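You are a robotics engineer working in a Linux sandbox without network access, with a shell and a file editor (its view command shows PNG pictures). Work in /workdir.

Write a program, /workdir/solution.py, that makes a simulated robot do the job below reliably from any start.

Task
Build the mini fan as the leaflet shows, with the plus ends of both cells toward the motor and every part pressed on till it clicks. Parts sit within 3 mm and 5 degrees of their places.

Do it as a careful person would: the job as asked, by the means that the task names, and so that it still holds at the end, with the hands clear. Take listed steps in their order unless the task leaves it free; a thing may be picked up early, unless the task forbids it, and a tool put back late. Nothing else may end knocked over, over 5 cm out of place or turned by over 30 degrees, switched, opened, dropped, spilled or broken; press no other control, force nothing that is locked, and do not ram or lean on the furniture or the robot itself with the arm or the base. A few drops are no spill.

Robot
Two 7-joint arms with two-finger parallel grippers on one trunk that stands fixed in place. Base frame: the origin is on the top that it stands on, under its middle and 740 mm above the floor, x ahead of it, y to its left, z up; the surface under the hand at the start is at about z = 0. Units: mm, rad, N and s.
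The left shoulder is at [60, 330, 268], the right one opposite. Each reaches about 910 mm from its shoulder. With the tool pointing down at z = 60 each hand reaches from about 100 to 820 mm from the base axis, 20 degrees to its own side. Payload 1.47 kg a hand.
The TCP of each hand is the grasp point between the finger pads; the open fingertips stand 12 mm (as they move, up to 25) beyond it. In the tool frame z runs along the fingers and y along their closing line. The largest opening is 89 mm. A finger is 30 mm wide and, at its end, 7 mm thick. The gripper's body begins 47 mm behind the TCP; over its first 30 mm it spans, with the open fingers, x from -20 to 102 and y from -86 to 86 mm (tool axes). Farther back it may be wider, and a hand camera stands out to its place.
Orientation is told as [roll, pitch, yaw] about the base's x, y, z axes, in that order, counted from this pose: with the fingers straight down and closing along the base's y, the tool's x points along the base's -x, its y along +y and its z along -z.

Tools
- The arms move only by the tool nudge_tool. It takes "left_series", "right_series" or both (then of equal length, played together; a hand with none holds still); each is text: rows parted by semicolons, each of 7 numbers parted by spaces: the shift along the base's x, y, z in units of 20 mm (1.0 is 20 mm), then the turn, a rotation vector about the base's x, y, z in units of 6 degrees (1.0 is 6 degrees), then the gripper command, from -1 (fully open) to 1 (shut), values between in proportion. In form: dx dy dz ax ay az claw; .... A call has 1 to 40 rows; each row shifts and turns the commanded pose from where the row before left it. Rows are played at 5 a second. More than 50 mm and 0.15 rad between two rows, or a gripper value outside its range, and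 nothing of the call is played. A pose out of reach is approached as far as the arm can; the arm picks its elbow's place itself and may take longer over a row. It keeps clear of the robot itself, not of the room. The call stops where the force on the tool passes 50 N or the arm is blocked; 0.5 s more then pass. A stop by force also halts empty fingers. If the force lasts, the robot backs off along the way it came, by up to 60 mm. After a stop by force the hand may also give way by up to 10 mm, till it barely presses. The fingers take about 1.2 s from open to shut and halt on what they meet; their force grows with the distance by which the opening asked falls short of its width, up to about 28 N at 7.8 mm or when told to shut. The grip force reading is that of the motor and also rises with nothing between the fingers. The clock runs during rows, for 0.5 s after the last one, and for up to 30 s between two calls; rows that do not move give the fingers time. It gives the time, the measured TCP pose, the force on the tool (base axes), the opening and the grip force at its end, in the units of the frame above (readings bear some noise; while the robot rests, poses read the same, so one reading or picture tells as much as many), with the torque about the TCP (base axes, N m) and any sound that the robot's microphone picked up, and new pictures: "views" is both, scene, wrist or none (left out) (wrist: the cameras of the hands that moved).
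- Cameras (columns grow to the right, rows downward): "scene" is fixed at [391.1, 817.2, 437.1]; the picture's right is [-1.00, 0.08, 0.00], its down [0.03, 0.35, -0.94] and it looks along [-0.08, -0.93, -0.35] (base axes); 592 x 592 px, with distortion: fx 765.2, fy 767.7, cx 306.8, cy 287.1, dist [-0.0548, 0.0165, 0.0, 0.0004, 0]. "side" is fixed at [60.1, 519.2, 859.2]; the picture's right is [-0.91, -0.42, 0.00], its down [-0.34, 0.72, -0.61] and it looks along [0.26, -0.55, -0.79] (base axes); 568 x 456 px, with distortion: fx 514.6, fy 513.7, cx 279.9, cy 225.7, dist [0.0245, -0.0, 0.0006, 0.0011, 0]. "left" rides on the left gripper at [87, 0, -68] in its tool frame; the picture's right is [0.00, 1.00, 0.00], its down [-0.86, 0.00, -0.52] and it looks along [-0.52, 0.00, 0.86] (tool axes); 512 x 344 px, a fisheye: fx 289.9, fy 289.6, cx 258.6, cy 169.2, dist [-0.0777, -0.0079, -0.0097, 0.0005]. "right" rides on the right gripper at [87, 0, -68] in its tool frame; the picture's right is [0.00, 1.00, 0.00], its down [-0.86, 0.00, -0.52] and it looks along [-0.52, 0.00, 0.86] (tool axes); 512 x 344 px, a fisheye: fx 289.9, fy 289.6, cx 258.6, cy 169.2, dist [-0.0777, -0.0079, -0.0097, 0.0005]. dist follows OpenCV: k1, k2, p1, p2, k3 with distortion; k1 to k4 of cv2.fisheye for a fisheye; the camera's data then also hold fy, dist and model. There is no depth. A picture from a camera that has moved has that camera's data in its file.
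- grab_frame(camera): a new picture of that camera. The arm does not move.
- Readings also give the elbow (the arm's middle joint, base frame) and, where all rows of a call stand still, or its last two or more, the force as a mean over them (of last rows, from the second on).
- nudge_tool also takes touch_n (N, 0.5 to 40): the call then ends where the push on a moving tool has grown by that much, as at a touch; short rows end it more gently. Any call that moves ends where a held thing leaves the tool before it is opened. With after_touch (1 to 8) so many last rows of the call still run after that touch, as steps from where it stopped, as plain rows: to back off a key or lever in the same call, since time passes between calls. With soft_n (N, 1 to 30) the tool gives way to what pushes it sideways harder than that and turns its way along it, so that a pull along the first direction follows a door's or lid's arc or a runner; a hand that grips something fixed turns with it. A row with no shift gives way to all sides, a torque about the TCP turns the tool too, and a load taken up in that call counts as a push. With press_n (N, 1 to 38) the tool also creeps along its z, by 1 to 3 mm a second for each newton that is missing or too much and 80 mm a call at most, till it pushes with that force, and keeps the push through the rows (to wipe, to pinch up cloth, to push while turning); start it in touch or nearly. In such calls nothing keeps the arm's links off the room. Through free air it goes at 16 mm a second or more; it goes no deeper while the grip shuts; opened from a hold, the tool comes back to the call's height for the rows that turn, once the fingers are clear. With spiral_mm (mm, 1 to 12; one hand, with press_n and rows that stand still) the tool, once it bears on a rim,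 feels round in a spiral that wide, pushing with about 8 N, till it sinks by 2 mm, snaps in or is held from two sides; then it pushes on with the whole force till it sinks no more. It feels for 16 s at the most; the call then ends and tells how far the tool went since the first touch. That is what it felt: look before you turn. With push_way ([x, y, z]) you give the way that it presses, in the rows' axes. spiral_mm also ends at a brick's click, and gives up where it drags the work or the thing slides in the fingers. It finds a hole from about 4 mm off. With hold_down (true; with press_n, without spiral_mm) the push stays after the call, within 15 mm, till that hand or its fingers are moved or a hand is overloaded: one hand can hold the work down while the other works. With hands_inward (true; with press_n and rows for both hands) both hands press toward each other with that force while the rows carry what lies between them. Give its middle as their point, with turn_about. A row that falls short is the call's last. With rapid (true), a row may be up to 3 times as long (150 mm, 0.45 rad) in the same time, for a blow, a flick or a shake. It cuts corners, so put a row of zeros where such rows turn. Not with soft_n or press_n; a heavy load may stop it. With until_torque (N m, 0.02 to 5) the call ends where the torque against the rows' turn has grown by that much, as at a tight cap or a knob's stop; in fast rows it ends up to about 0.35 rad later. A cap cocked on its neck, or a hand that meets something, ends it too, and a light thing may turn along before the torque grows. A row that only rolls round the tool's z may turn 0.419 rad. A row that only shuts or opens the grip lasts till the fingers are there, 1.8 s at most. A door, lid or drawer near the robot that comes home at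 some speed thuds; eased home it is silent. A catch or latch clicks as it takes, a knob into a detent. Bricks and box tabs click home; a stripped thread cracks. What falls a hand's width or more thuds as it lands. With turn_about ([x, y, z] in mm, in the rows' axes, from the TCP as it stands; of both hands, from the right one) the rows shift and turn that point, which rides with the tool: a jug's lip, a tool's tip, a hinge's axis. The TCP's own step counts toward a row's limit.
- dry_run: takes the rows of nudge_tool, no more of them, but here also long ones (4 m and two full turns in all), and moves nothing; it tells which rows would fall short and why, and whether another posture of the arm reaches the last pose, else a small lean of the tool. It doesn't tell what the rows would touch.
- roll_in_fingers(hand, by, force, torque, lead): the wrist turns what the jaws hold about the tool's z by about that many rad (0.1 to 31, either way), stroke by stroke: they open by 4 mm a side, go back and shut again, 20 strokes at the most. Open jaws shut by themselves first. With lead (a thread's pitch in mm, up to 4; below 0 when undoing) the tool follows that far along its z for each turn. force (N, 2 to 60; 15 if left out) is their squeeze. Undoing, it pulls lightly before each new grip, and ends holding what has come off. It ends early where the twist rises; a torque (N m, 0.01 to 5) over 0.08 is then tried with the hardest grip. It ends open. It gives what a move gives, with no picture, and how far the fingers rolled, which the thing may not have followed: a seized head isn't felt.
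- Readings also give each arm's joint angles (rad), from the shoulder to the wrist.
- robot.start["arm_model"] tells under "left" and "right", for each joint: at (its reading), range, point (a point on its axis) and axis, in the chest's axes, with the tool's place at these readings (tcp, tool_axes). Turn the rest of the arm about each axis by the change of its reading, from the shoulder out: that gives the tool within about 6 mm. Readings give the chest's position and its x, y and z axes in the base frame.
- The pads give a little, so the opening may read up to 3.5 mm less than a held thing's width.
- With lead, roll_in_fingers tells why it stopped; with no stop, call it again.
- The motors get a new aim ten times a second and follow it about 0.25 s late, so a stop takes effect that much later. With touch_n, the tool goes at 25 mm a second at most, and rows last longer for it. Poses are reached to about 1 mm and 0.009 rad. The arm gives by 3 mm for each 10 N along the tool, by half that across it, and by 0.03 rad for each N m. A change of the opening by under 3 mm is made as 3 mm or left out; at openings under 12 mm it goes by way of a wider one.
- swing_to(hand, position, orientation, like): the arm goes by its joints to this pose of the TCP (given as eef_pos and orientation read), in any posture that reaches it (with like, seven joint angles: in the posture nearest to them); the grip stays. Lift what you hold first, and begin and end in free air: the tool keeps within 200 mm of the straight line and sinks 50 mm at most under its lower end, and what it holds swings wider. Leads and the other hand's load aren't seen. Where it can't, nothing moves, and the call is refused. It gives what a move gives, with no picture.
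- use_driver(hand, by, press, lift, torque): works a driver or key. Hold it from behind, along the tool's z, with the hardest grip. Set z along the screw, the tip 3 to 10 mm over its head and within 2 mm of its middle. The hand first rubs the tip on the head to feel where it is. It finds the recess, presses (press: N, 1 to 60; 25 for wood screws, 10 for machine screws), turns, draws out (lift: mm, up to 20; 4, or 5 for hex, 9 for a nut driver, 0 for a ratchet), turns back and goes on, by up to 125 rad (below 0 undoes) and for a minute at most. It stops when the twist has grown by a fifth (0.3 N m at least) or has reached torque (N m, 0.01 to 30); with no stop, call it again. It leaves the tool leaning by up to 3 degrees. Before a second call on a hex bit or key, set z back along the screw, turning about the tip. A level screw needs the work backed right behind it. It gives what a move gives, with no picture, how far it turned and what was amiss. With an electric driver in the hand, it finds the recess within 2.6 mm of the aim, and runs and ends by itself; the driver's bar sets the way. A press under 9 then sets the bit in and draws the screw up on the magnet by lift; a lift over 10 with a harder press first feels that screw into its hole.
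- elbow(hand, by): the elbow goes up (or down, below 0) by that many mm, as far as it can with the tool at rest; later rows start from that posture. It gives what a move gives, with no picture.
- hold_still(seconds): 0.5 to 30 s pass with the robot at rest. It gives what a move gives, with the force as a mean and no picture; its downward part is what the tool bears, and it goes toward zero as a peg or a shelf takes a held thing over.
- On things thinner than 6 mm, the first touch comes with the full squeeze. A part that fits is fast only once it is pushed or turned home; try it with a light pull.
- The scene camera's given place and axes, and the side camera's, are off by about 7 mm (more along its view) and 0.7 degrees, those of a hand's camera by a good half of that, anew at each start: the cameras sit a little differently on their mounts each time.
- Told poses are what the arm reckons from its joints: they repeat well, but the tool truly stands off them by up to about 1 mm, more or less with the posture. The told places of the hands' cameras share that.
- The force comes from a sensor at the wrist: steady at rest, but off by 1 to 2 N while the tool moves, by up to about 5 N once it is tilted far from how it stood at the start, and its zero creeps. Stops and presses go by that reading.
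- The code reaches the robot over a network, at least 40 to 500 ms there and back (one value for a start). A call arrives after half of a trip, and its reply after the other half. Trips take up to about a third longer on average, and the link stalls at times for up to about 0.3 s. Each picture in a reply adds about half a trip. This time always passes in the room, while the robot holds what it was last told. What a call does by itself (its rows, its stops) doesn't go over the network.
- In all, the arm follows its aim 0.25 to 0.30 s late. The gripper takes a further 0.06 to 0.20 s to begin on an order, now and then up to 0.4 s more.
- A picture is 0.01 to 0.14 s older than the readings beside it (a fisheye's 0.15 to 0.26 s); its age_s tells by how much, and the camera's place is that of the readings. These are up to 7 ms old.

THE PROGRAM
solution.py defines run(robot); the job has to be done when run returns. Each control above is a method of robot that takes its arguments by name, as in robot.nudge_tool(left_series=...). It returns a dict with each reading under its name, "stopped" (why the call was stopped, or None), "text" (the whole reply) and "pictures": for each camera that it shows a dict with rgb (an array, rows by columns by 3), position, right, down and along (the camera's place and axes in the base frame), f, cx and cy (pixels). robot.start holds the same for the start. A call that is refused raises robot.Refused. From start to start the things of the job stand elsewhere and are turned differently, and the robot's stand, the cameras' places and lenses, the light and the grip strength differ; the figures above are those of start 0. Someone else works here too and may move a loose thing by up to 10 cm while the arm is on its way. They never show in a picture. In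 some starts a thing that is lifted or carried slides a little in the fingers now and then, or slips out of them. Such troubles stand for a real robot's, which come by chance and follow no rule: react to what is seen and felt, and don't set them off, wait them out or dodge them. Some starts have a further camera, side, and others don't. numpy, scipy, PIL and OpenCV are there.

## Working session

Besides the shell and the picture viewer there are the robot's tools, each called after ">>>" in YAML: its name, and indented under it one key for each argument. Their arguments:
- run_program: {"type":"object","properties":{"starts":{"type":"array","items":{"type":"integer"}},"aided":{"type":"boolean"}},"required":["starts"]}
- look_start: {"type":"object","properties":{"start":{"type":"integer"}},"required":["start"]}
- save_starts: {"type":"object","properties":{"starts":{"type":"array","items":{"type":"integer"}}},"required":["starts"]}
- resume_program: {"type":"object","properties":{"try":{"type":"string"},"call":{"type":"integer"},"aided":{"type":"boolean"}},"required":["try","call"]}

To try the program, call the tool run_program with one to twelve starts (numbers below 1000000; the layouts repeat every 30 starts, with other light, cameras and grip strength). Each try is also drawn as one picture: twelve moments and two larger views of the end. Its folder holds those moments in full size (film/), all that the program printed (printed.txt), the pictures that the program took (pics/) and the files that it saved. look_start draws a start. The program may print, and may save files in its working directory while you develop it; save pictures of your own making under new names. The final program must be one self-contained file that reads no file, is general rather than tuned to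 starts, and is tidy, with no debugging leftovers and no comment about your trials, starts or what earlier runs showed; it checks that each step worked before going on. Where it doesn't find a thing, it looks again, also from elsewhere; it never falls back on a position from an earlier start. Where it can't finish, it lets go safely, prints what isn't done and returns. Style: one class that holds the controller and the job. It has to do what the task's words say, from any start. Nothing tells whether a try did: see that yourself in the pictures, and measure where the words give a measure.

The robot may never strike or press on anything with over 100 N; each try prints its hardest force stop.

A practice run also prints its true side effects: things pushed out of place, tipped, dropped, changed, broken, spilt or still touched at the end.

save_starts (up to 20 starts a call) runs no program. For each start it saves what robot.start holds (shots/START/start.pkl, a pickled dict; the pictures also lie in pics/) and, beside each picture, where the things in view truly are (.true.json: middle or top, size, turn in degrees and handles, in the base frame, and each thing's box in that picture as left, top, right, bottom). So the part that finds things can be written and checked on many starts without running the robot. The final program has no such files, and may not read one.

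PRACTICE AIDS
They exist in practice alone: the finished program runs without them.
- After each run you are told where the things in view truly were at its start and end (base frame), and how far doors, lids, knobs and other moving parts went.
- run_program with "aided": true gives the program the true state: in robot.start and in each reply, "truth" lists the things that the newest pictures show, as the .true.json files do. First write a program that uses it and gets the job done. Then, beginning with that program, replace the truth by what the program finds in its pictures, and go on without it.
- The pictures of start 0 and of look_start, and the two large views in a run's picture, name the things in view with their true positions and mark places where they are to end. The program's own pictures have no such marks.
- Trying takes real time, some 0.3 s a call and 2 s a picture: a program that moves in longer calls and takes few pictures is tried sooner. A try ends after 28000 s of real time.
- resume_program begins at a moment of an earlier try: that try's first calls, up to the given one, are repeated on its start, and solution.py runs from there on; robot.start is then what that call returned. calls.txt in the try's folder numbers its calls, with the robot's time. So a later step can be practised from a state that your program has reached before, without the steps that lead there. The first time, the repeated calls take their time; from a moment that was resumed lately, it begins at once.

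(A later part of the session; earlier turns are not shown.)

```bash
cd /workdir && cat runs/017_start0/log.txt | cut -c1-330
```

```text
1.6    swing left [-1.499, 1.154, 2.318, 2.061, -0.801, 1.936, -2.264] -> [-0.646, -0.639, -0.047, 2.281, -0.026, 1.501, -2.255] [279.8, 520.2, 340.2]
6.9    swing right [0.311, -0.265, 0.218, 1.972, 0.058, 1.426, -2.628] -> [-0.658, -0.641, -0.04, 2.281, -0.024, 1.501, -2.251] [279.0, -520.5, 340.5]
8.8    swing left [-0.646, -0.639, -0.047, 2.281, -0.026, 1.501, -2.253] -> [0.981, -0.469, -0.052, 2.281, -0.03, 1.328, -2.203] [269.3, 59.2, 299.5]
13.5    pic 0 0_overview [([230.0, -145.0, 42.0], -90.0, 0, 25.0)]
13.5 sight_stick view => P(305.5,77.0,25.0|0.0,0.0,-90.5) 
13.5    swing left [0.979, -0.469, -0.054, 2.281, -0.03, 1.328, -2.204] -> [0.778, -0.204, -0.182, 2.464, -0.049, 0.88, -0.939] [376.4, 116.4, 159.4]
34.2 feel_board [376.0, 116.0] => None 25.24
36.7    pic 1 0_calibrate [([230.0, -145.0, 42.0], -90.0, 0, 25.0)]
36.7 adjust 4 => [0.14, 0.3, 0.12, 0.01] P(311.0,79.7,25.2|0.0,0.0,-90.2) [0.21, 0.32, -1.71, -0.08, 0.01, 0.0]
41.7    pic 2 0_calibrate [([230.0, -145.0, 42.0], -90.0, 0, 25.0)]
41.7 adjust 8 => [0.1, 0.31, 0.24, 0.14, 0.25, 0.03, 0.18, 0.11] P(309.0,79.8,25.2|0.0,0.0,-90.1) [1.61, -0.61, -1.3, -0.39, 0.18, 0.08]
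44.5    pic 3 0_calibrate [([230.0, -145.0, 42.0], -90.0, 0, 25.0)]
44.5 adjust 12 => [0.13, 0.28, 0.29, 0.16, 0.38, 0.15, 0.21, 0.08, 0.16, 0.1, 0.13, 0.2] P(309.0,79.9,25.2|0.0,0.0,-89.7) [2.44, -1.32, -1.11, -0.62, 0.01, -0.46]
49.4    pic 4 0_calibrate [([230.0, -145.0, 42.0], -90.0, 0, 25.0)]
49.4 adjust 16 => [0.14, 0.3, 0.33, 0.19, 0.41, 0.16, 0.25, 0.16, 0.28, 0.23, 0.1, 0.19, 0.06, 0.25, 0.03, 0.14] P(308.9,79.9,25.2|0.0,0.0,-89.6) [1.62, -1.14, -1.04, -0.58, 0.33, -0.48]
54.4    pic 5 0_calibrate [([230.0, -145.0, 42.0], -90.0, 0, 25.0)]
54.4 adjust 20 => [0.12, 0.31, 0.3, 0.15, 0.46, 0.24, 0.15, 0.08, 0.22, 0.3, 0.22, 0.31, 0.22, 0.41, 0.12, 0.27, 0.4, 0.4, 0.15, 0.15] P(308.9,79.9,25.2|0.0,0.0,-89.6) [1.46, -1.28, -1.05, -0.6, 0.41, -0.52]
57.4    pic 6 0_calibrate [([230.0, -145.0, 42.0], -90.0, 0, 25.0)]
57.4 adjust 24 => [0.34, 0.48, 0.18, 0.04, 0.44, 0.23, 0.33, 0.3, 0.28, 0.49, 0.41, 0.55, 0.26, 0.41, 0.05, 0.18, 0.39, 0.39, 0.14, 0.11, 0.41, 0.2, 0.51, 0.41] P(308.9,79.8,25.2|0.0,0.0,-89.9) [2.02, -1.43, -1.01, -0.67, 0.17, -0.25]
57.4 adjust 24 => [0.36, 0.49, 0.16, 0.04, 0.42, 0.22, 0.32, 0.29, 0.27, 0.48, 0.43, 0.56, 0.25, 0.4, 0.05, 0.19, 0.36, 0.37, 0.14, 0.1, 0.42, 0.22, 0.52, 0.42] P(308.9,79.8,25.2|0.0,0.0,-89.8) [1.9, -1.49, -1.02, -0.69, 0.22, -0.28]
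61.2    swing left [0.78, -0.286, -0.077, 2.0, -0.023, 1.429, -2.426] -> [-0.658, -0.639, -0.038, 2.281, -0.023, 1.501, -2.26] [279.4, 520.3, 340.0]
63.6    swing right [-0.653, -0.639, -0.042, 2.281, -0.024, 1.499, -2.257] -> [0.986, -0.468, -0.061, 2.279, -0.028, 1.33, -2.197] [269.5, -59.6, 299.5]
68.2    pic 7 0_overview [([230.0, -145.0, 42.0], -90.0, 0, 25.0)]
68.2 sight_stick view => P(308.0,78.0,25.0|0.0,0.0,-90.0) 
68.2    swing right [0.986, -0.469, -0.063, 2.281, -0.028, 1.328, -2.208] -> [0.817, 0.133, 0.04, 2.086, -0.002, 0.927, -0.707] [378.0, 37.7, 160.1]
88.0 feel_board [378.0, 38.0] => None 25.64
90.6    pic 8 0_calibrate [([230.0, -145.0, 42.0], -90.0, 0, 25.0)]
90.6 adjust 4 => [0.11, 0.05, 0.25, 0.17] P(309.6,81.1,25.6|0.0,0.0,-90.4) [-0.07, -0.74, 3.94, 0.08, -0.0, -0.0]
95.5    pic 9 0_calibrate [([230.0, -145.0, 42.0], -90.0, 0, 25.0)]
95.5 adjust 8 => [0.17, 0.02, 0.28, 0.1, 0.12, 0.15, 0.12, 0.11] P(310.3,78.7,25.6|0.0,0.0,-90.3) [0.41, 1.31, 5.1, 0.07, 0.05, 0.02]
98.3    pic 10 0_calibrate [([230.0, -145.0, 42.0], -90.0, 0, 25.0)]
98.3 adjust 12 => [0.17, 0.02, 0.27, 0.11, 0.17, 0.12, 0.12, 0.15, 0.12, 0.14, 0.09, 0.01] P(310.3,78.7,25.6|0.0,0.0,-90.4) [0.83, 1.24, 5.08, 0.05, -0.11, -0.0]
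103.3    pic 11 0_calibrate [([230.0, -145.0, 42.0], -90.0, 0, 25.0)]
103.3 adjust 16 => [0.19, 0.13, 0.15, 0.37, 0.19, 0.12, 0.13, 0.26, 0.16, 0.28, 0.13, 0.14, 0.37, 0.02, 0.32, 0.02] P(310.4,78.8,25.6|0.0,0.0,-90.4) [0.19, 1.13, 5.1, 0.04, 0.15, -0.0]
108.3    pic 12 0_calibrate [([230.0, -145.0, 42.0], -90.0, 0, 25.0)]
108.3 adjust 20 => [0.25, 0.24, 0.24, 0.41, 0.09, 0.22, 0.18, 0.36, 0.23, 0.18, 0.19, 0.26, 0.23, 0.21, 0.36, 0.21, 0.32, 0.16, 0.27, 0.1] P(310.4,78.8,25.6|0.0,0.0,-90.3) [0.12, 1.0, 5.13, 0.01, 0.21, -0.06]
111.2    pic 13 0_calibrate [([230.0, -145.0, 42.0], -90.0, 0, 25.0)]
111.2 adjust 24 => [0.25, 0.19, 0.16, 0.38, 0.04, 0.25, 0.12, 0.32, 0.22, 0.17, 0.22, 0.29, 0.28, 0.16, 0.39, 0.18, 0.37, 0.24, 0.36, 0.21, 0.16, 0.26, 0.14, 0.4] P(310.4,78.8,25.6|0.0,0.0,-90.2) [0.02, 0.94, 5.15, -0.03, 0.25, -0.11]
111.2 adjust 24 => [0.22, 0.17, 0.17, 0.38, 0.05, 0.26, 0.1, 0.32, 0.25, 0.17, 0.24, 0.33, 0.28, 0.16, 0.37, 0.17, 0.34, 0.22, 0.37, 0.23, 0.16, 0.25, 0.15, 0.4] P(310.4,78.8,25.6|0.0,0.0,-90.1) [-0.13, 0.94, 5.15, -0.03, 0.32, -0.14]
111.2 sight motor view => [blob[231.0, -144.0]20x15] 
113.2    swing right [0.508, 0.227, 0.449, 1.988, -0.124, 0.955, -2.117] -> [0.112, -0.904, 0.562, 2.908, 0.489, 1.108, -1.321] [246.0, -187.1, 145.5]
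116.5    pic 14 0_survey [([230.0, -145.0, 42.0], -90.0, 0, 25.0)]
116.5 sight motor view => [blob[231.0, -144.0]20x15,blob[436.0, -395.0]18x9] 
119.4    pic 15 0_survey [([230.0, -145.0, 42.0], -90.0, 0, 25.0)]
119.4 fit motor [view,view] P(230.3,-145.5,25.6|0.0,0.0,-90.9) [3,3,0.05,0.00,0.00,0.10] => [P(230.2,-145.0,25.6|0.0,-0.0,-90.7),0.66] 
119.4 locate motor [view,view] blob[231.0, -144.0]20x15 => P(230.2,-145.0,25.6|0.0,-0.0,-90.7) 
119.4 sits motor P(230.2,-145.0,25.6|0.0,-0.0,-90.7) 6 => False 
126.7    pic 16 0_pick [([230.0, -145.0, 42.0], -90.0, 0, 25.0)]
126.7 fit motor [view] P(230.2,-145.0,25.6|0.0,-0.0,-90.7) [3,3,0.05,0.00,0.00,0.10] => [P(229.9,-145.0,25.6|0.0,-0.0,-93.1),0.79] 
129.3    pic 17 0_pick [([229.0, -145.0, 42.0], -91.0, 0, 25.0)]
129.3 fit motor [view] P(229.9,-145.0,25.6|0.0,-0.0,-93.1) [3,3,0.05,0.00,0.00,0.10] => [P(229.4,-145.0,25.6|0.0,-0.0,-93.2),0.64] 
129.3 fit motor [view] P(229.4,-145.0,25.6|0.0,-0.0,-93.2) [3,2,3,0.04,0.15,0.06] => [P(229.3,-145.9,24.9|-0.3,-0.8,-93.2),0.65] 
129.3 pick motor P(230.2,-145.0,25.6|0.0,-0.0,-90.7) => True P(0.6,-0.2,-42.0|0.2,-0.0,-2.5) P(229.8,-144.4,67.6|-0.2,0.0,-90.7) w15.0
134.4    pic 18 0_check_hold [([302.0, -36.0, 78.0], -88.0, 0, 60.0)]
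134.4 fit motor [view] P(301.8,-37.5,60.4|-0.2,-1.1,-90.7) [3,2,3,0.04,0.15,0.06] [24,16,10,7,5,3] => [P(301.9,-36.8,60.8|0.1,-0.4,-90.5),0.70] 
134.4 check_hold  => None P(0.6,-0.2,-42.0|0.2,-0.0,-2.5) P(302.2,-35.9,103.1|-0.2,-0.2,-88.1) w15.0
148.7    !! nudge_tool heard: snap
150.4 push P(302.5,-36.1,70.6|-0.2,0.0,-87.7) 22 5 => -0.81 13.4:-0 11.1:0 10.6:4(-0.1,0.0|-1,-1) 10.6:6(-0.1,-0.1|-0,-1) 6.4:0(-0.9,-1.3|2,0) 5.9:0 4.8:-0 3.8:-0 2.7:-0 1.5:0 1.1:2(-0.3,0.0|-0,0) 1.1:3(-0.2,-0.2|-1,1) 1.0:6(-0.3,-0.2|-0,0) 0.9:10(-0.2,0.0|-1,-1) 0.6:15(-0.2,0.2|-2,-2) -0.8:13(-0.5,0.2|-2,1) -0.8:2(-0.5,0.3|-0,-
153.2 insert motor => True 
158.8    pic 19 0_inspect [([302.0, -36.0, 45.0], -88.0, 0, 28.0)]
158.8 adjust 3 => [0.1, 0.15, 0.25] P(310.8,79.1,25.6|0.0,0.0,-90.4) [-0.13, 0.94, 5.15, -0.03, 0.32, -0.14]
158.8 fit motor [view] P(301.9,-36.3,28.6|0.0,0.0,-90.4) [1,1,2,0.05,0.05,0.05] => [P(301.8,-36.3,29.2|0.0,-0.9,-90.1),0.46] 
158.8 sits motor P(301.8,-36.3,29.2|0.0,-0.9,-90.1) 2.20 => True 
158.8 build_in motor => None 
158.8 sight dish view => [blob[236.0, -218.0]58x58] 
160.5    swing right [-0.321, -0.18, 1.241, 2.306, 0.206, 0.908, -0.784] -> [-0.227, -0.908, 0.562, 2.908, 0.49, 1.108, -1.66] [283.1, -257.3, 145.6]
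163.5    pic 20 1_survey [([235.0, -220.0, 31.0], -90.0, 0, 25.0)]
163.5 sight dish view => [blob[236.0, -220.0]58x58] 
166.4    pic 21 1_survey [([235.0, -220.0, 31.0], -90.0, 0, 25.0)]
166.4 fit dish [view,view] P(235.4,-220.5,25.6|0.0,0.0,-89.7) [3,3,0.05,0.00,0.00,0.10] => [P(235.5,-220.3,25.6|0.0,0.0,-89.4),0.97] 
166.4 locate dish [view,view] blob[236.0, -220.0]58x58 => P(235.5,-220.3,25.6|0.0,0.0,-89.4) 
166.4 sits dish P(235.5,-220.3,25.6|0.0,0.0,-89.4) 6 => False 
172.7    pic 22 1_pick [([235.0, -220.0, 31.0], -90.0, 0, 25.0)]
172.7 fit dish [view] P(235.5,-220.3,25.6|0.0,0.0,-89.4) [3,3,0.05,0.00,0.00,0.10] => [P(235.0,-219.9,25.6|-0.0,0.0,-90.0),0.86] 
175.8    pic 23 1_pick [([235.0, -220.0, 31.0], -90.0, 0, 25.0)]
175.8 fit dish [view] P(235.0,-219.9,25.6|-0.0,0.0,-90.0) [3,3,0.05,0.00,0.00,0.10] => [P(235.4,-219.9,25.6|-0.0,0.0,-90.0),0.75] 
175.8 fit dish [view] P(235.4,-219.9,25.6|-0.0,0.0,-90.0) [3,2,3,0.04,0.15,0.06] => [P(235.4,-219.9,25.6|-0.5,0.0,-89.9),0.76] 
175.8 pick dish P(235.5,-220.3,25.6|0.0,0.0,-89.4) => True P(-0.1,-0.2,-23.9|0.1,0.0,-0.4) P(235.6,-220.0,49.5|-0.1,0.0,-89.6) w58.1
181.5    pic 24 1_check_hold [([302.0, -37.0, 76.0], -96.0, 0, 70.0)]
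181.5 fit dish [view] P(301.5,-37.0,71.5|-0.6,-0.1,-90.5) [3,2,3,0.04,0.15,0.06] [24,16,10,7,5,3] => [P(301.7,-38.1,70.1|0.1,-1.3,-94.3),0.86] 
181.5 check_hold  => None P(1.0,0.0,-25.3|0.7,-1.1,-4.2) P(301.8,-37.0,95.4|-0.2,-0.2,-90.2) w57.5
200.1 push P(302.1,-35.9,67.0|-0.7,1.2,-86.3) 22 5 => -4.66 12.5:0 10.3:0 8.1:-0 6.9:-0(-0.2,-0.2|0,-2) 6.0:0 5.0:0 3.8:-0 2.7:-0 1.5:-0 0.4:0 0.1:2(-0.1,-0.2|-1,-0) 0.1:3(-0.1,-0.1|-1,-0) -0.1:6(-0.0,-0.1|-2,-1) -0.1:10(-0.0,-0.0|-2,-1) -0.2:11(-0.1,-0.0|-1,-0) -0.5:13(-0.1,0.1|-1,-1) -2.2:14(-0.1,-0.0|-2,-0) -2.9:14(-0.4,-0.0|
203.0 insert dish => True 
216.0    !! nudge_tool heard: snap
217.4    !! nudge_tool stopped in row 1 (right hand): the held thing left the tool; the commanded pose is now the measured one
218.8 push P(301.9,-36.3,76.5|0.0,0.0,-90.0) 28 6 => -3.03 6.7:-0 5.4:0 3.6:0 1.4:0 0.6:4(0.2,0.4|-0,-0) 0.5:5(0.1,0.4|0,0) 0.4:7(0.2,0.4|-0,-0) 0.2:12(0.2,0.5|-2,0) -3.0:5(-0.5,-0.8|2,1) -0.7:1
220.5 press dish => None 
226.0    pic 25 1_inspect [([303.0, -36.0, 47.0], -94.0, 0, 41.0)]
226.0 adjust 3 => [0.07, 0.12, 0.14] P(311.0,79.3,25.6|0.0,0.0,-90.2) [-0.13, 0.94, 5.15, -0.03, 0.32, -0.14]
226.0 fit dish [view] P(302.6,-36.2,41.6|0.0,0.0,-90.2) [1,1,2,0.05,0.05,0.05] => [P(302.9,-36.6,41.3|-0.3,0.6,-90.6),0.58] 
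226.0 sits dish P(302.9,-36.6,41.3|-0.3,0.6,-90.6) 2.20 => True 
226.0 build_in dish => None 
226.0 sight propeller view => [blob[322.0, -140.0]49x47] 
227.9    swing right [0.117, -0.084, 0.82, 2.313, 0.079, 0.885, -0.684] -> [0.752, -0.52, -0.283, 2.758, -0.18, 0.895, -0.953] [322.4, -195.2, 145.6]
231.0    pic 26 2_survey [([320.0, -140.0, 41.0], -90.0, 0, 35.0)]
231.0 sight propeller view => [blob[322.0, -140.0]48x48] 
234.0    pic 27 2_survey [([320.0, -140.0, 41.0], -90.0, 0, 35.0)]
234.0 fit propeller [view,view] P(320.3,-140.3,35.6|0.0,0.0,-90.2) [3,3,0.05,0.00,0.00,0.10] => [P(320.4,-140.2,35.6|-0.0,-0.0,-90.2),1.00] 
234.0 locate propeller [view,view] blob[322.0, -140.0]48x48 => P(320.4,-140.2,35.6|-0.0,-0.0,-90.2) 
234.0 sits propeller P(320.4,-140.2,35.6|-0.0,-0.0,-90.2) 4.30 => False 
239.5    pic 28 2_pick [([320.0, -140.0, 41.0], -90.0, 0, 35.0)]
239.5 fit propeller [view] P(320.4,-140.2,35.6|-0.0,-0.0,-90.2) [3,3,0.05,0.00,0.00,0.10] => [P(320.2,-139.9,35.6|-0.0,0.0,-90.2),0.96] 
242.8    pic 29 2_pick [([320.0, -140.0, 41.0], -90.0, 0, 35.0)]
242.8 fit propeller [view] P(320.2,-139.9,35.6|-0.0,0.0,-90.2) [3,3,0.05,0.00,0.00,0.10] => [P(320.3,-139.8,35.6|0.0,0.0,-90.2),0.96] 
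242.8 fit propeller [view] P(320.3,-139.8,35.6|0.0,0.0,-90.2) [3,2,3,0.04,0.15,0.06] => [P(320.3,-140.1,35.2|0.4,-0.0,-90.2),0.95] 
242.8 pick propeller P(320.4,-140.2,35.6|-0.0,-0.0,-90.2) => True P(-0.6,0.0,-25.2|0.1,0.2,-0.0) P(320.3,-140.3,60.8|-0.1,-0.2,-90.2) w45.9
247.7    pic 30 2_check_hold [([302.0, -35.0, 79.0], -90.0, 0, 73.0)]
247.7 fit propeller [view] P(302.6,-35.1,73.6|0.4,-0.0,-90.2) [3,2,3,0.04,0.15,0.06] [24,16,10,7,5,3] => [P(302.4,-35.2,73.8|-0.0,0.0,-90.2),0.99] 
247.7 check_hold  => None P(-0.6,0.0,-25.2|0.1,0.2,-0.0) P(302.6,-35.3,99.2|-0.1,-0.2,-90.2) w45.9
258.3    !! nudge_tool heard: snap
259.9 push P(302.6,-36.6,80.8|-0.1,-0.2,-90.2) 22 3.30 => -0.02 7.7:-0 6.5:2(-0.1,0.5|0,-1) 3.8:-0 3.7:0 2.5:0 1.6:-0 1.3:2(-0.1,0.1|0,-0) 1.2:5(-0.0,0.1|-1,-2) 1.1:6(-0.1,0.1|0,-0) -0.0:10(-0.1,-0.3|-0,0) 0.2:1(-0.9,-0.4|1,-1)
262.8 insert propeller => True 
267.9    pic 31 2_inspect [([302.0, -37.0, 61.0], -90.0, 0, 55.0)]
267.9 adjust 3 => [0.11, 0.17, 0.21] P(310.5,78.8,25.6|0.0,0.0,-90.5) [-0.13, 0.94, 5.15, -0.03, 0.32, -0.14]
267.9 fit propeller [view] P(301.6,-36.6,55.6|0.0,0.0,-90.5) [1,1,2,0.05,0.05,0.05] => [P(301.4,-37.0,55.5|0.4,0.6,-90.5),0.90] 
267.9 sits propeller P(301.4,-37.0,55.5|0.4,0.6,-90.5) 2.20 => True 
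267.9 build_in propeller => None 
267.9 sight cage view => [blob[336.0, -219.0]72x64] 
269.6    swing right [0.955, -0.052, -0.01, 2.306, -0.003, 0.892, -0.62] -> [0.602, -0.607, -0.414, 2.794, -0.29, 0.934, -1.14] [335.7, -274.4, 145.6]
272.3    pic 32 3_survey [([335.0, -220.0, 36.0], -90.0, 0, 25.0)]
272.3 sight cage view => [blob[336.0, -220.0]62x62] 
275.2    pic 33 3_survey [([335.0, -220.0, 36.0], -90.0, 0, 25.0)]
275.2 fit cage [view,view] P(335.2,-220.1,25.6|0.0,0.0,-90.5) [3,3,0.05,0.00,0.00,0.10] => [P(335.4,-220.2,25.6|-0.0,0.0,-90.5),0.94] 
275.2 locate cage [view,view] blob[336.0, -220.0]62x62 => P(335.4,-220.2,25.6|-0.0,0.0,-90.5) 
275.2 sits cage P(335.4,-220.2,25.6|-0.0,0.0,-90.5) 3.80 => False 
282.4    pic 34 3_pick [([335.0, -220.0, 36.0], -90.0, 0, 25.0)]
282.4 fit cage [view] P(335.4,-220.2,25.6|-0.0,0.0,-90.5) [3,3,0.05,0.00,0.00,0.10] => [P(335.1,-220.0,25.6|-0.0,0.0,-90.5),0.78] 
285.6    pic 35 3_pick [([336.0, -220.0, 36.0], -90.0, 0, 25.0)]
285.6 fit cage [view] P(335.1,-220.0,25.6|-0.0,0.0,-90.5) [3,3,0.05,0.00,0.00,0.10] => [P(335.9,-220.1,25.6|-0.0,0.0,-90.5),0.75] 
285.6 fit cage [view] P(335.9,-220.1,25.6|-0.0,0.0,-90.5) [3,2,3,0.04,0.15,0.06] => [P(335.9,-220.3,25.2|0.3,0.1,-90.5),0.75] 
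285.6 pick cage P(335.4,-220.2,25.6|-0.0,0.0,-90.5) => True P(-0.5,-0.1,-24.3|0.1,0.3,-0.0) P(336.0,-220.5,49.9|-0.1,-0.3,-90.5) w59.2
291.3    pic 36 3_check_hold [([301.0, -37.0, 88.0], -90.0, 0, 77.0)]
291.3 fit cage [view] P(300.9,-37.2,77.0|0.3,0.1,-90.5) [3,2,3,0.04,0.15,0.06] [24,16,10,7,5,3] => [P(300.9,-37.2,76.4|0.6,-0.3,-90.5),0.72] 
291.3 check_hold  => None P(-0.5,-0.1,-24.3|0.1,0.3,-0.0) P(301.0,-37.4,101.7|-0.1,-0.3,-90.5) w59.2
299.1    !! nudge_tool heard: snap
300.7 push P(301.7,-37.0,73.9|-0.1,-0.3,-90.5) 22 2.80 => -0.01 4.9:0 2.9:0 1.3:0 0.9:5(0.3,0.0|-1,-1) 0.8:6(0.2,-0.1|-0,-1) 0.8:9(0.2,0.0|-1,-2) 1.0:12(0.2,0.1|-2,-1) -0.0:12(-0.0,-0.5|-0,-0) 0.1:1
303.6 insert cage => True 
308.7    pic 37 3_inspect [([302.0, -37.0, 60.0], -90.0, 0, 49.0)]
308.7 adjust 3 => [0.07, 0.08, 0.04] P(310.4,78.6,25.6|0.0,0.0,-90.4) [-0.13, 0.94, 5.15, -0.03, 0.32, -0.14]
308.7 fit cage [view] P(301.6,-36.9,49.6|0.0,0.0,-90.4) [1,1,2,0.05,0.05,0.05] => [P(301.7,-37.2,49.7|0.2,0.7,-90.4),0.86] 
308.7 sits cage P(301.7,-37.2,49.7|0.2,0.7,-90.4) 2.20 => True 
308.7 build_in cage => None 
308.7 sight first cell view => [blob[216.0, 243.0]41x16,blob[266.0, 242.0]40x16] 
312.2    swing right [1.0, -0.178, -0.045, 1.897, -0.016, 1.421, -0.613] -> [-0.654, -0.642, -0.038, 2.285, -0.026, 1.496, -2.253] [279.5, -520.2, 339.8]
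315.1    swing left [-0.653, -0.637, -0.042, 2.281, -0.023, 1.499, -2.257] -> [0.986, -0.469, -0.058, 2.279, -0.031, 1.328, -2.201] [269.5, 59.4, 299.9]
319.7    pic 38 4_overview [([215.0, 230.0, 32.0], -90.0, 3, 25.0), ([265.0, 230.0, 32.0], -90.0, 3, 25.0)]
319.7    swing left [0.984, -0.469, -0.058, 2.281, -0.03, 1.328, -2.203] -> [0.824, -0.302, -0.035, 2.555, -0.014, 0.888, -0.768] [309.0, 79.2, 160.1]
325.6    pic 39 4_inspect [([215.0, 230.0, 32.0], -90.0, 3, 25.0), ([265.0, 230.0, 32.0], -90.0, 3, 25.0)]
325.6 adjust 4 => [0.07, 0.06, 0.06, 0.06] P(308.5,79.9,25.2|0.0,0.0,-90.0) [1.9, -1.49, -1.02, -0.69, 0.22, -0.28]
327.2    swing left [0.831, -0.265, -0.014, 2.522, -0.005, 0.885, -0.749] -> [0.625, -0.859, -0.45, 2.92, -0.384, 1.059, -1.051] [289.9, 283.1, 144.4]
329.8    pic 40 4_survey [([215.0, 230.0, 32.0], -90.0, 3, 25.0), ([265.0, 230.0, 32.0], -90.0, 3, 25.0)]
329.8 sight first cell view => [blob[264.0, 239.0]41x15,blob[214.0, 239.0]41x16] 
332.6    pic 41 4_survey [([215.0, 230.0, 32.0], -90.0, 3, 25.0), ([265.0, 230.0, 32.0], -90.0, 3, 25.0)]
332.6 fit first cell [view,view] P(213.0,230.6,32.2|0.0,0.0,-89.3) [3,3,0.05,0.00,0.00,0.10] => [P(213.1,230.5,32.2|0.0,-0.0,-89.6),0.91] 
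332.6 locate first cell [view,view] blob[214.0, 239.0]41x16 => P(213.1,230.5,32.2|0.0,-0.0,-89.6) 
332.6 sits first cell P(213.1,230.5,32.2|0.0,-0.0,-89.6) 7 => False 
340.0    pic 42 4_pick [([215.0, 230.0, 32.0], -90.0, 3, 25.0), ([265.0, 230.0, 32.0], -90.0, 3, 25.0)]
340.0 fit first cell [view] P(213.1,230.5,32.2|0.0,-0.0,-89.6) [3,3,0.05,0.00,0.00,0.10] => [P(213.1,230.2,32.2|0.0,-0.0,-89.8),0.92] 
342.8    pic 43 4_pick [([214.0, 230.0, 33.0], -90.0, 4, 25.0), ([265.0, 230.0, 32.0], -90.0, 3, 25.0)]
342.8 fit first cell [view] P(213.1,230.2,32.2|0.0,-0.0,-89.8) [3,3,0.05,0.00,0.00,0.10] => [P(212.7,230.6,32.2|-0.0,-0.0,-89.1),0.90] 
342.8 fit first cell [view] P(212.7,230.6,32.2|-0.0,-0.0,-89.1) [3,2,3,0.04,0.15,0.06] => [P(212.7,229.9,33.2|-0.0,-1.3,-89.1),0.90] 
342.8 pick first cell P(213.1,230.5,32.2|0.0,-0.0,-89.6) => True P(-0.2,1.0,-22.2|0.3,-0.2,-179.5) P(213.8,230.8,54.4|0.3,-0.2,90.4) w13.9
348.7    pic 44 4_check_hold [([310.0, 51.0, 88.0], -91.0, 5, 80.0), ([265.0, 230.0, 32.0], -90.0, 3, 25.0)]
348.7 fit first cell [view] P(309.0,51.0,87.8|0.4,-1.1,-90.1) [3,2,3,0.04,0.15,0.06] [24,16,10,7,5,3] => [P(308.7,50.0,88.7|0.4,-1.1,-90.3),0.74] 
348.7 check_hold  => None P(-0.2,1.0,-22.2|0.3,-0.2,-179.5) P(310.0,51.8,109.0|-0.1,-0.4,89.4) w13.9
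360.9    !! nudge_tool heard: snap
362.6 push P(309.5,52.0,66.4|0.0,-0.2,89.5) 22 6 => -1.01 14.9:-0 13.3:0 11.1:0 8.8:0 6.6:0 5.5:1 4.5:4(0.0,0.0|-1,2) 4.4:6(0.0,0.0|-1,1) 4.3:11(0.1,-0.1|-2,2) 4.2:13(0.1,-0.1|-1,2) 4.1:19(0.1,-0.1|-2,2) 2.1:12(-0.2,-0.3|1,-2) -1.0:12(-0.5,-0.4|-2,0) -1.0:2(-0.3,-0.4|-1,1)
365.4 insert first cell => True 
370.9    pic 45 4_inspect [([309.0, 52.0, 44.0], -90.0, 4, 36.0), ([265.0, 230.0, 32.0], -90.0, 3, 25.0)]
370.9 adjust 2 => [0.09, 0.23] P(308.0,80.3,25.2|0.0,0.0,-89.8) [1.9, -1.49, -1.02, -0.69, 0.22, -0.28]
370.9 fit first cell [view] P(308.1,52.3,44.2|0.0,0.0,-89.8) [1,1,2,0.05,0.05,0.05] => [P(307.6,52.3,45.7|-0.0,1.2,-90.4),0.40] 
370.9 sits first cell P(307.6,52.3,45.7|-0.0,1.2,-90.4) 2.20 => True 
370.9 build_in first cell => None 
370.9 sight second cell view => [blob[264.0, 240.0]41x16,blob[214.0, 240.0]39x16] 
372.6    swing left [1.855, -0.487, -0.991, 2.503, -0.49, 0.977, -0.363] -> [0.611, -0.862, -0.463, 2.916, -0.4, 1.066, -1.072] [291.6, 290.3, 144.5]
375.9    pic 46 5_survey [([309.0, 52.0, 44.0], -90.0, 4, 36.0), ([265.0, 230.0, 32.0], -90.0, 3, 25.0)]
375.9 sight second cell view => [blob[264.0, 239.0]41x16] 
378.9    pic 47 5_survey [([309.0, 52.0, 44.0], -90.0, 4, 36.0), ([265.0, 230.0, 32.0], -90.0, 3, 25.0)]
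378.9 fit second cell [view,view] P(263.2,230.8,32.2|0.0,0.0,-89.6) [3,3,0.05,0.00,0.00,0.10] => [P(263.3,230.5,32.2|0.0,-0.0,-89.8),0.93] 
378.9 locate second cell [view,view] blob[264.0, 239.0]41x16 => P(263.3,230.5,32.2|0.0,-0.0,-89.8) 
378.9 sits second cell P(263.3,230.5,32.2|0.0,-0.0,-89.8) 7 => False 
385.2    pic 48 5_pick [([309.0, 52.0, 44.0], -90.0, 4, 36.0), ([265.0, 230.0, 32.0], -90.0, 3, 25.0)]
385.2 fit second cell [view] P(263.3,230.5,32.2|0.0,-0.0,-89.8) [3,3,0.05,0.00,0.00,0.10] => [P(263.1,230.3,32.2|0.0,-0.0,-89.7),0.89] 
387.9    pic 49 5_pick [([309.0, 52.0, 44.0], -90.0, 4, 36.0), ([264.0, 230.0, 33.0], -90.0, 4, 25.0)]
387.9 fit second cell [view] P(263.1,230.3,32.2|0.0,-0.0,-89.7) [3,3,0.05,0.00,0.00,0.10] => [P(262.2,230.8,32.2|-0.0,-0.0,-89.3),0.91] 
387.9 fit second cell [view] P(262.2,230.8,32.2|-0.0,-0.0,-89.3) [3,2,3,0.04,0.15,0.06] => [P(262.2,229.8,33.4|-0.0,-1.5,-89.3),0.94] 
387.9 pick second cell P(263.3,230.5,32.2|0.0,-0.0,-89.8) => True P(0.6,1.4,-22.1|-0.1,-0.0,-179.4) P(263.6,230.2,54.3|-0.1,0.0,90.1) w13.9
393.0    pic 50 5_check_hold [([309.0, 52.0, 44.0], -90.0, 4, 36.0), ([310.0, 107.0, 68.0], -90.0, 4, 60.0)]
393.0 fit second cell [view] P(307.9,107.0,68.3|-0.1,-1.4,-89.3) [3,2,3,0.04,0.15,0.06] [24,16,10,7,5,3] => [P(308.2,105.8,69.5|-0.0,-2.6,-89.7),0.85] 
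393.0 check_hold  => None P(0.6,1.4,-22.1|-0.1,-0.0,-179.4) P(309.3,107.3,89.2|0.0,-0.1,90.1) w13.9
405.1    !! nudge_tool heard: snap
406.8 push P(309.3,107.6,66.3|0.0,-0.0,89.6) 22 6 => -0.30 14.8:0 12.2:0 11.3:0 8.7:0 6.4:0 4.9:2(-0.2,-0.2|-0,1) 4.7:2(-0.0,0.2|-0,-1) 3.7:4(0.1,0.3|-0,-0) 3.5:5(-0.0,0.3|1,0) 2.9:6(-0.0,0.2|1,0) 2.0:5(-0.3,0.4|0,-2) -0.3:5(-0.2,0.3|1,0) -0.3:1
409.6 insert second cell => True 
415.2    pic 51 5_inspect [([310.0, 51.0, 44.0], -90.0, 4, 36.0), ([310.0, 107.0, 45.0], -91.0, 4, 37.0)]
415.2 fit second cell [view] P(307.9,108.3,44.2|0.0,0.0,-89.8) [1,1,2,0.05,0.05,0.05] => [P(307.9,107.8,45.3|0.0,2.4,-88.7),0.47] 
415.2 sits second cell P(307.9,107.8,45.3|0.0,2.4,-88.7) 2.20 => True 
415.2 build_in second cell => None 
415.2 sight cover view => [blob[370.0, 234.0]132x41] 
416.8    swing left [1.021, -0.354, -0.258, 2.592, -0.115, 0.899, -0.719] -> [0.531, -0.461, -0.407, 2.702, -0.227, 0.88, -1.258] [370.0, 289.6, 145.0]
419.3    pic 52 6_survey [([370.0, 230.0, 35.0], -90.0, 0, 25.0)]
419.3 sight cover view => [blob[370.0, 245.0]103x30] 
422.2    pic 53 6_survey [([370.0, 230.0, 35.0], -90.0, 0, 25.0)]
422.2 fit cover [view,view] P(368.1,230.5,25.2|0.0,0.0,-89.9) [3,3,0.05,0.00,0.00,0.10] => [P(368.2,230.7,25.2|0.0,-0.0,-89.8),0.99] 
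422.2 locate cover [view,view] blob[370.0, 245.0]103x30 => P(368.2,230.7,25.2|0.0,-0.0,-89.8) 
422.2 sits cover P(368.2,230.7,25.2|0.0,-0.0,-89.8) 4.30 => False 
427.7    pic 54 6_pick [([370.0, 230.0, 35.0], -90.0, 0, 25.0)]
427.7 fit cover [view] P(368.2,230.7,25.2|0.0,-0.0,-89.8) [3,3,0.05,0.00,0.00,0.10] => [P(368.4,230.6,25.2|-0.0,-0.0,-89.8),1.00] 
430.4    pic 55 6_pick [([368.0, 230.0, 35.0], -89.0, 0, 25.0)]
430.4 fit cover [view] P(368.4,230.6,25.2|-0.0,-0.0,-89.8) [3,3,0.05,0.00,0.00,0.10] => [P(366.9,230.4,25.2|0.0,-0.0,-89.2),0.81] 
430.4 fit cover [view] P(366.9,230.4,25.2|0.0,-0.0,-89.2) [3,2,3,0.04,0.15,0.06] => [P(367.0,230.4,25.1|0.1,0.0,-89.2),0.81] 
430.4 pick cover P(368.2,230.7,25.2|0.0,-0.0,-89.8) => True P(-0.8,1.1,-30.8|-0.1,-0.0,-179.7) P(368.0,231.2,56.0|-0.1,0.0,90.5) w25.5
435.7    pic 56 6_check_hold [([309.0, 79.0, 70.0], -90.0, 0, 60.0)]
435.7 fit cover [view] P(307.5,79.6,59.6|0.0,-0.2,-90.1) [3,2,3,0.04,0.15,0.06] [24,16,10,7,5,3] => [P(307.3,79.1,60.2|0.2,-0.0,-90.2),0.76] 
435.7 check_hold  => None P(-0.8,1.1,-30.8|-0.1,-0.0,-179.7) P(308.6,80.4,90.5|0.0,0.2,89.6) w25.5
448.8    !! nudge_tool heard: snap
450.4 push P(309.1,81.0,65.5|-0.1,-0.0,89.8) 22 3.30 => 0.40 16.8:0 15.0:0 12.7:0 11.2:0 8.8:0 6.8:0 4.6:0 2.8:0 1.6:4(0.0,-0.3|-1,0) 1.6:4(0.1,-0.0|0,-1) 1.5:4(0.0,-0.0|-0,-1) 1.5:7(0.0,-0.0|-1,-0) 1.4:11(0.2,-0.1|-2,1) 1.3:12(0.3,-0.1|0,0) 0.4:14(-0.2,-0.4|-0,0) 0.5:1
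453.2 insert cover => True 
458.6    pic 57 6_inspect [([309.0, 80.0, 45.0], -90.0, 0, 35.0)]
458.6 fit cover [view] P(308.0,80.3,34.7|0.0,0.0,-89.8) [1,1,2,0.05,0.05,0.05] => [P(307.9,80.2,36.6|0.5,-1.0,-89.6),0.98] 
458.6 sits cover P(307.9,80.2,36.6|0.5,-1.0,-89.6) 2.20 => True 
458.6 build_in cover => None 
462.0    swing left [0.848, -0.431, -0.047, 2.122, -0.019, 1.447, -0.761] -> [-0.654, -0.637, -0.042, 2.281, -0.024, 1.499, -2.255] [279.8, 520.6, 339.8]
464.5 END done 7
```

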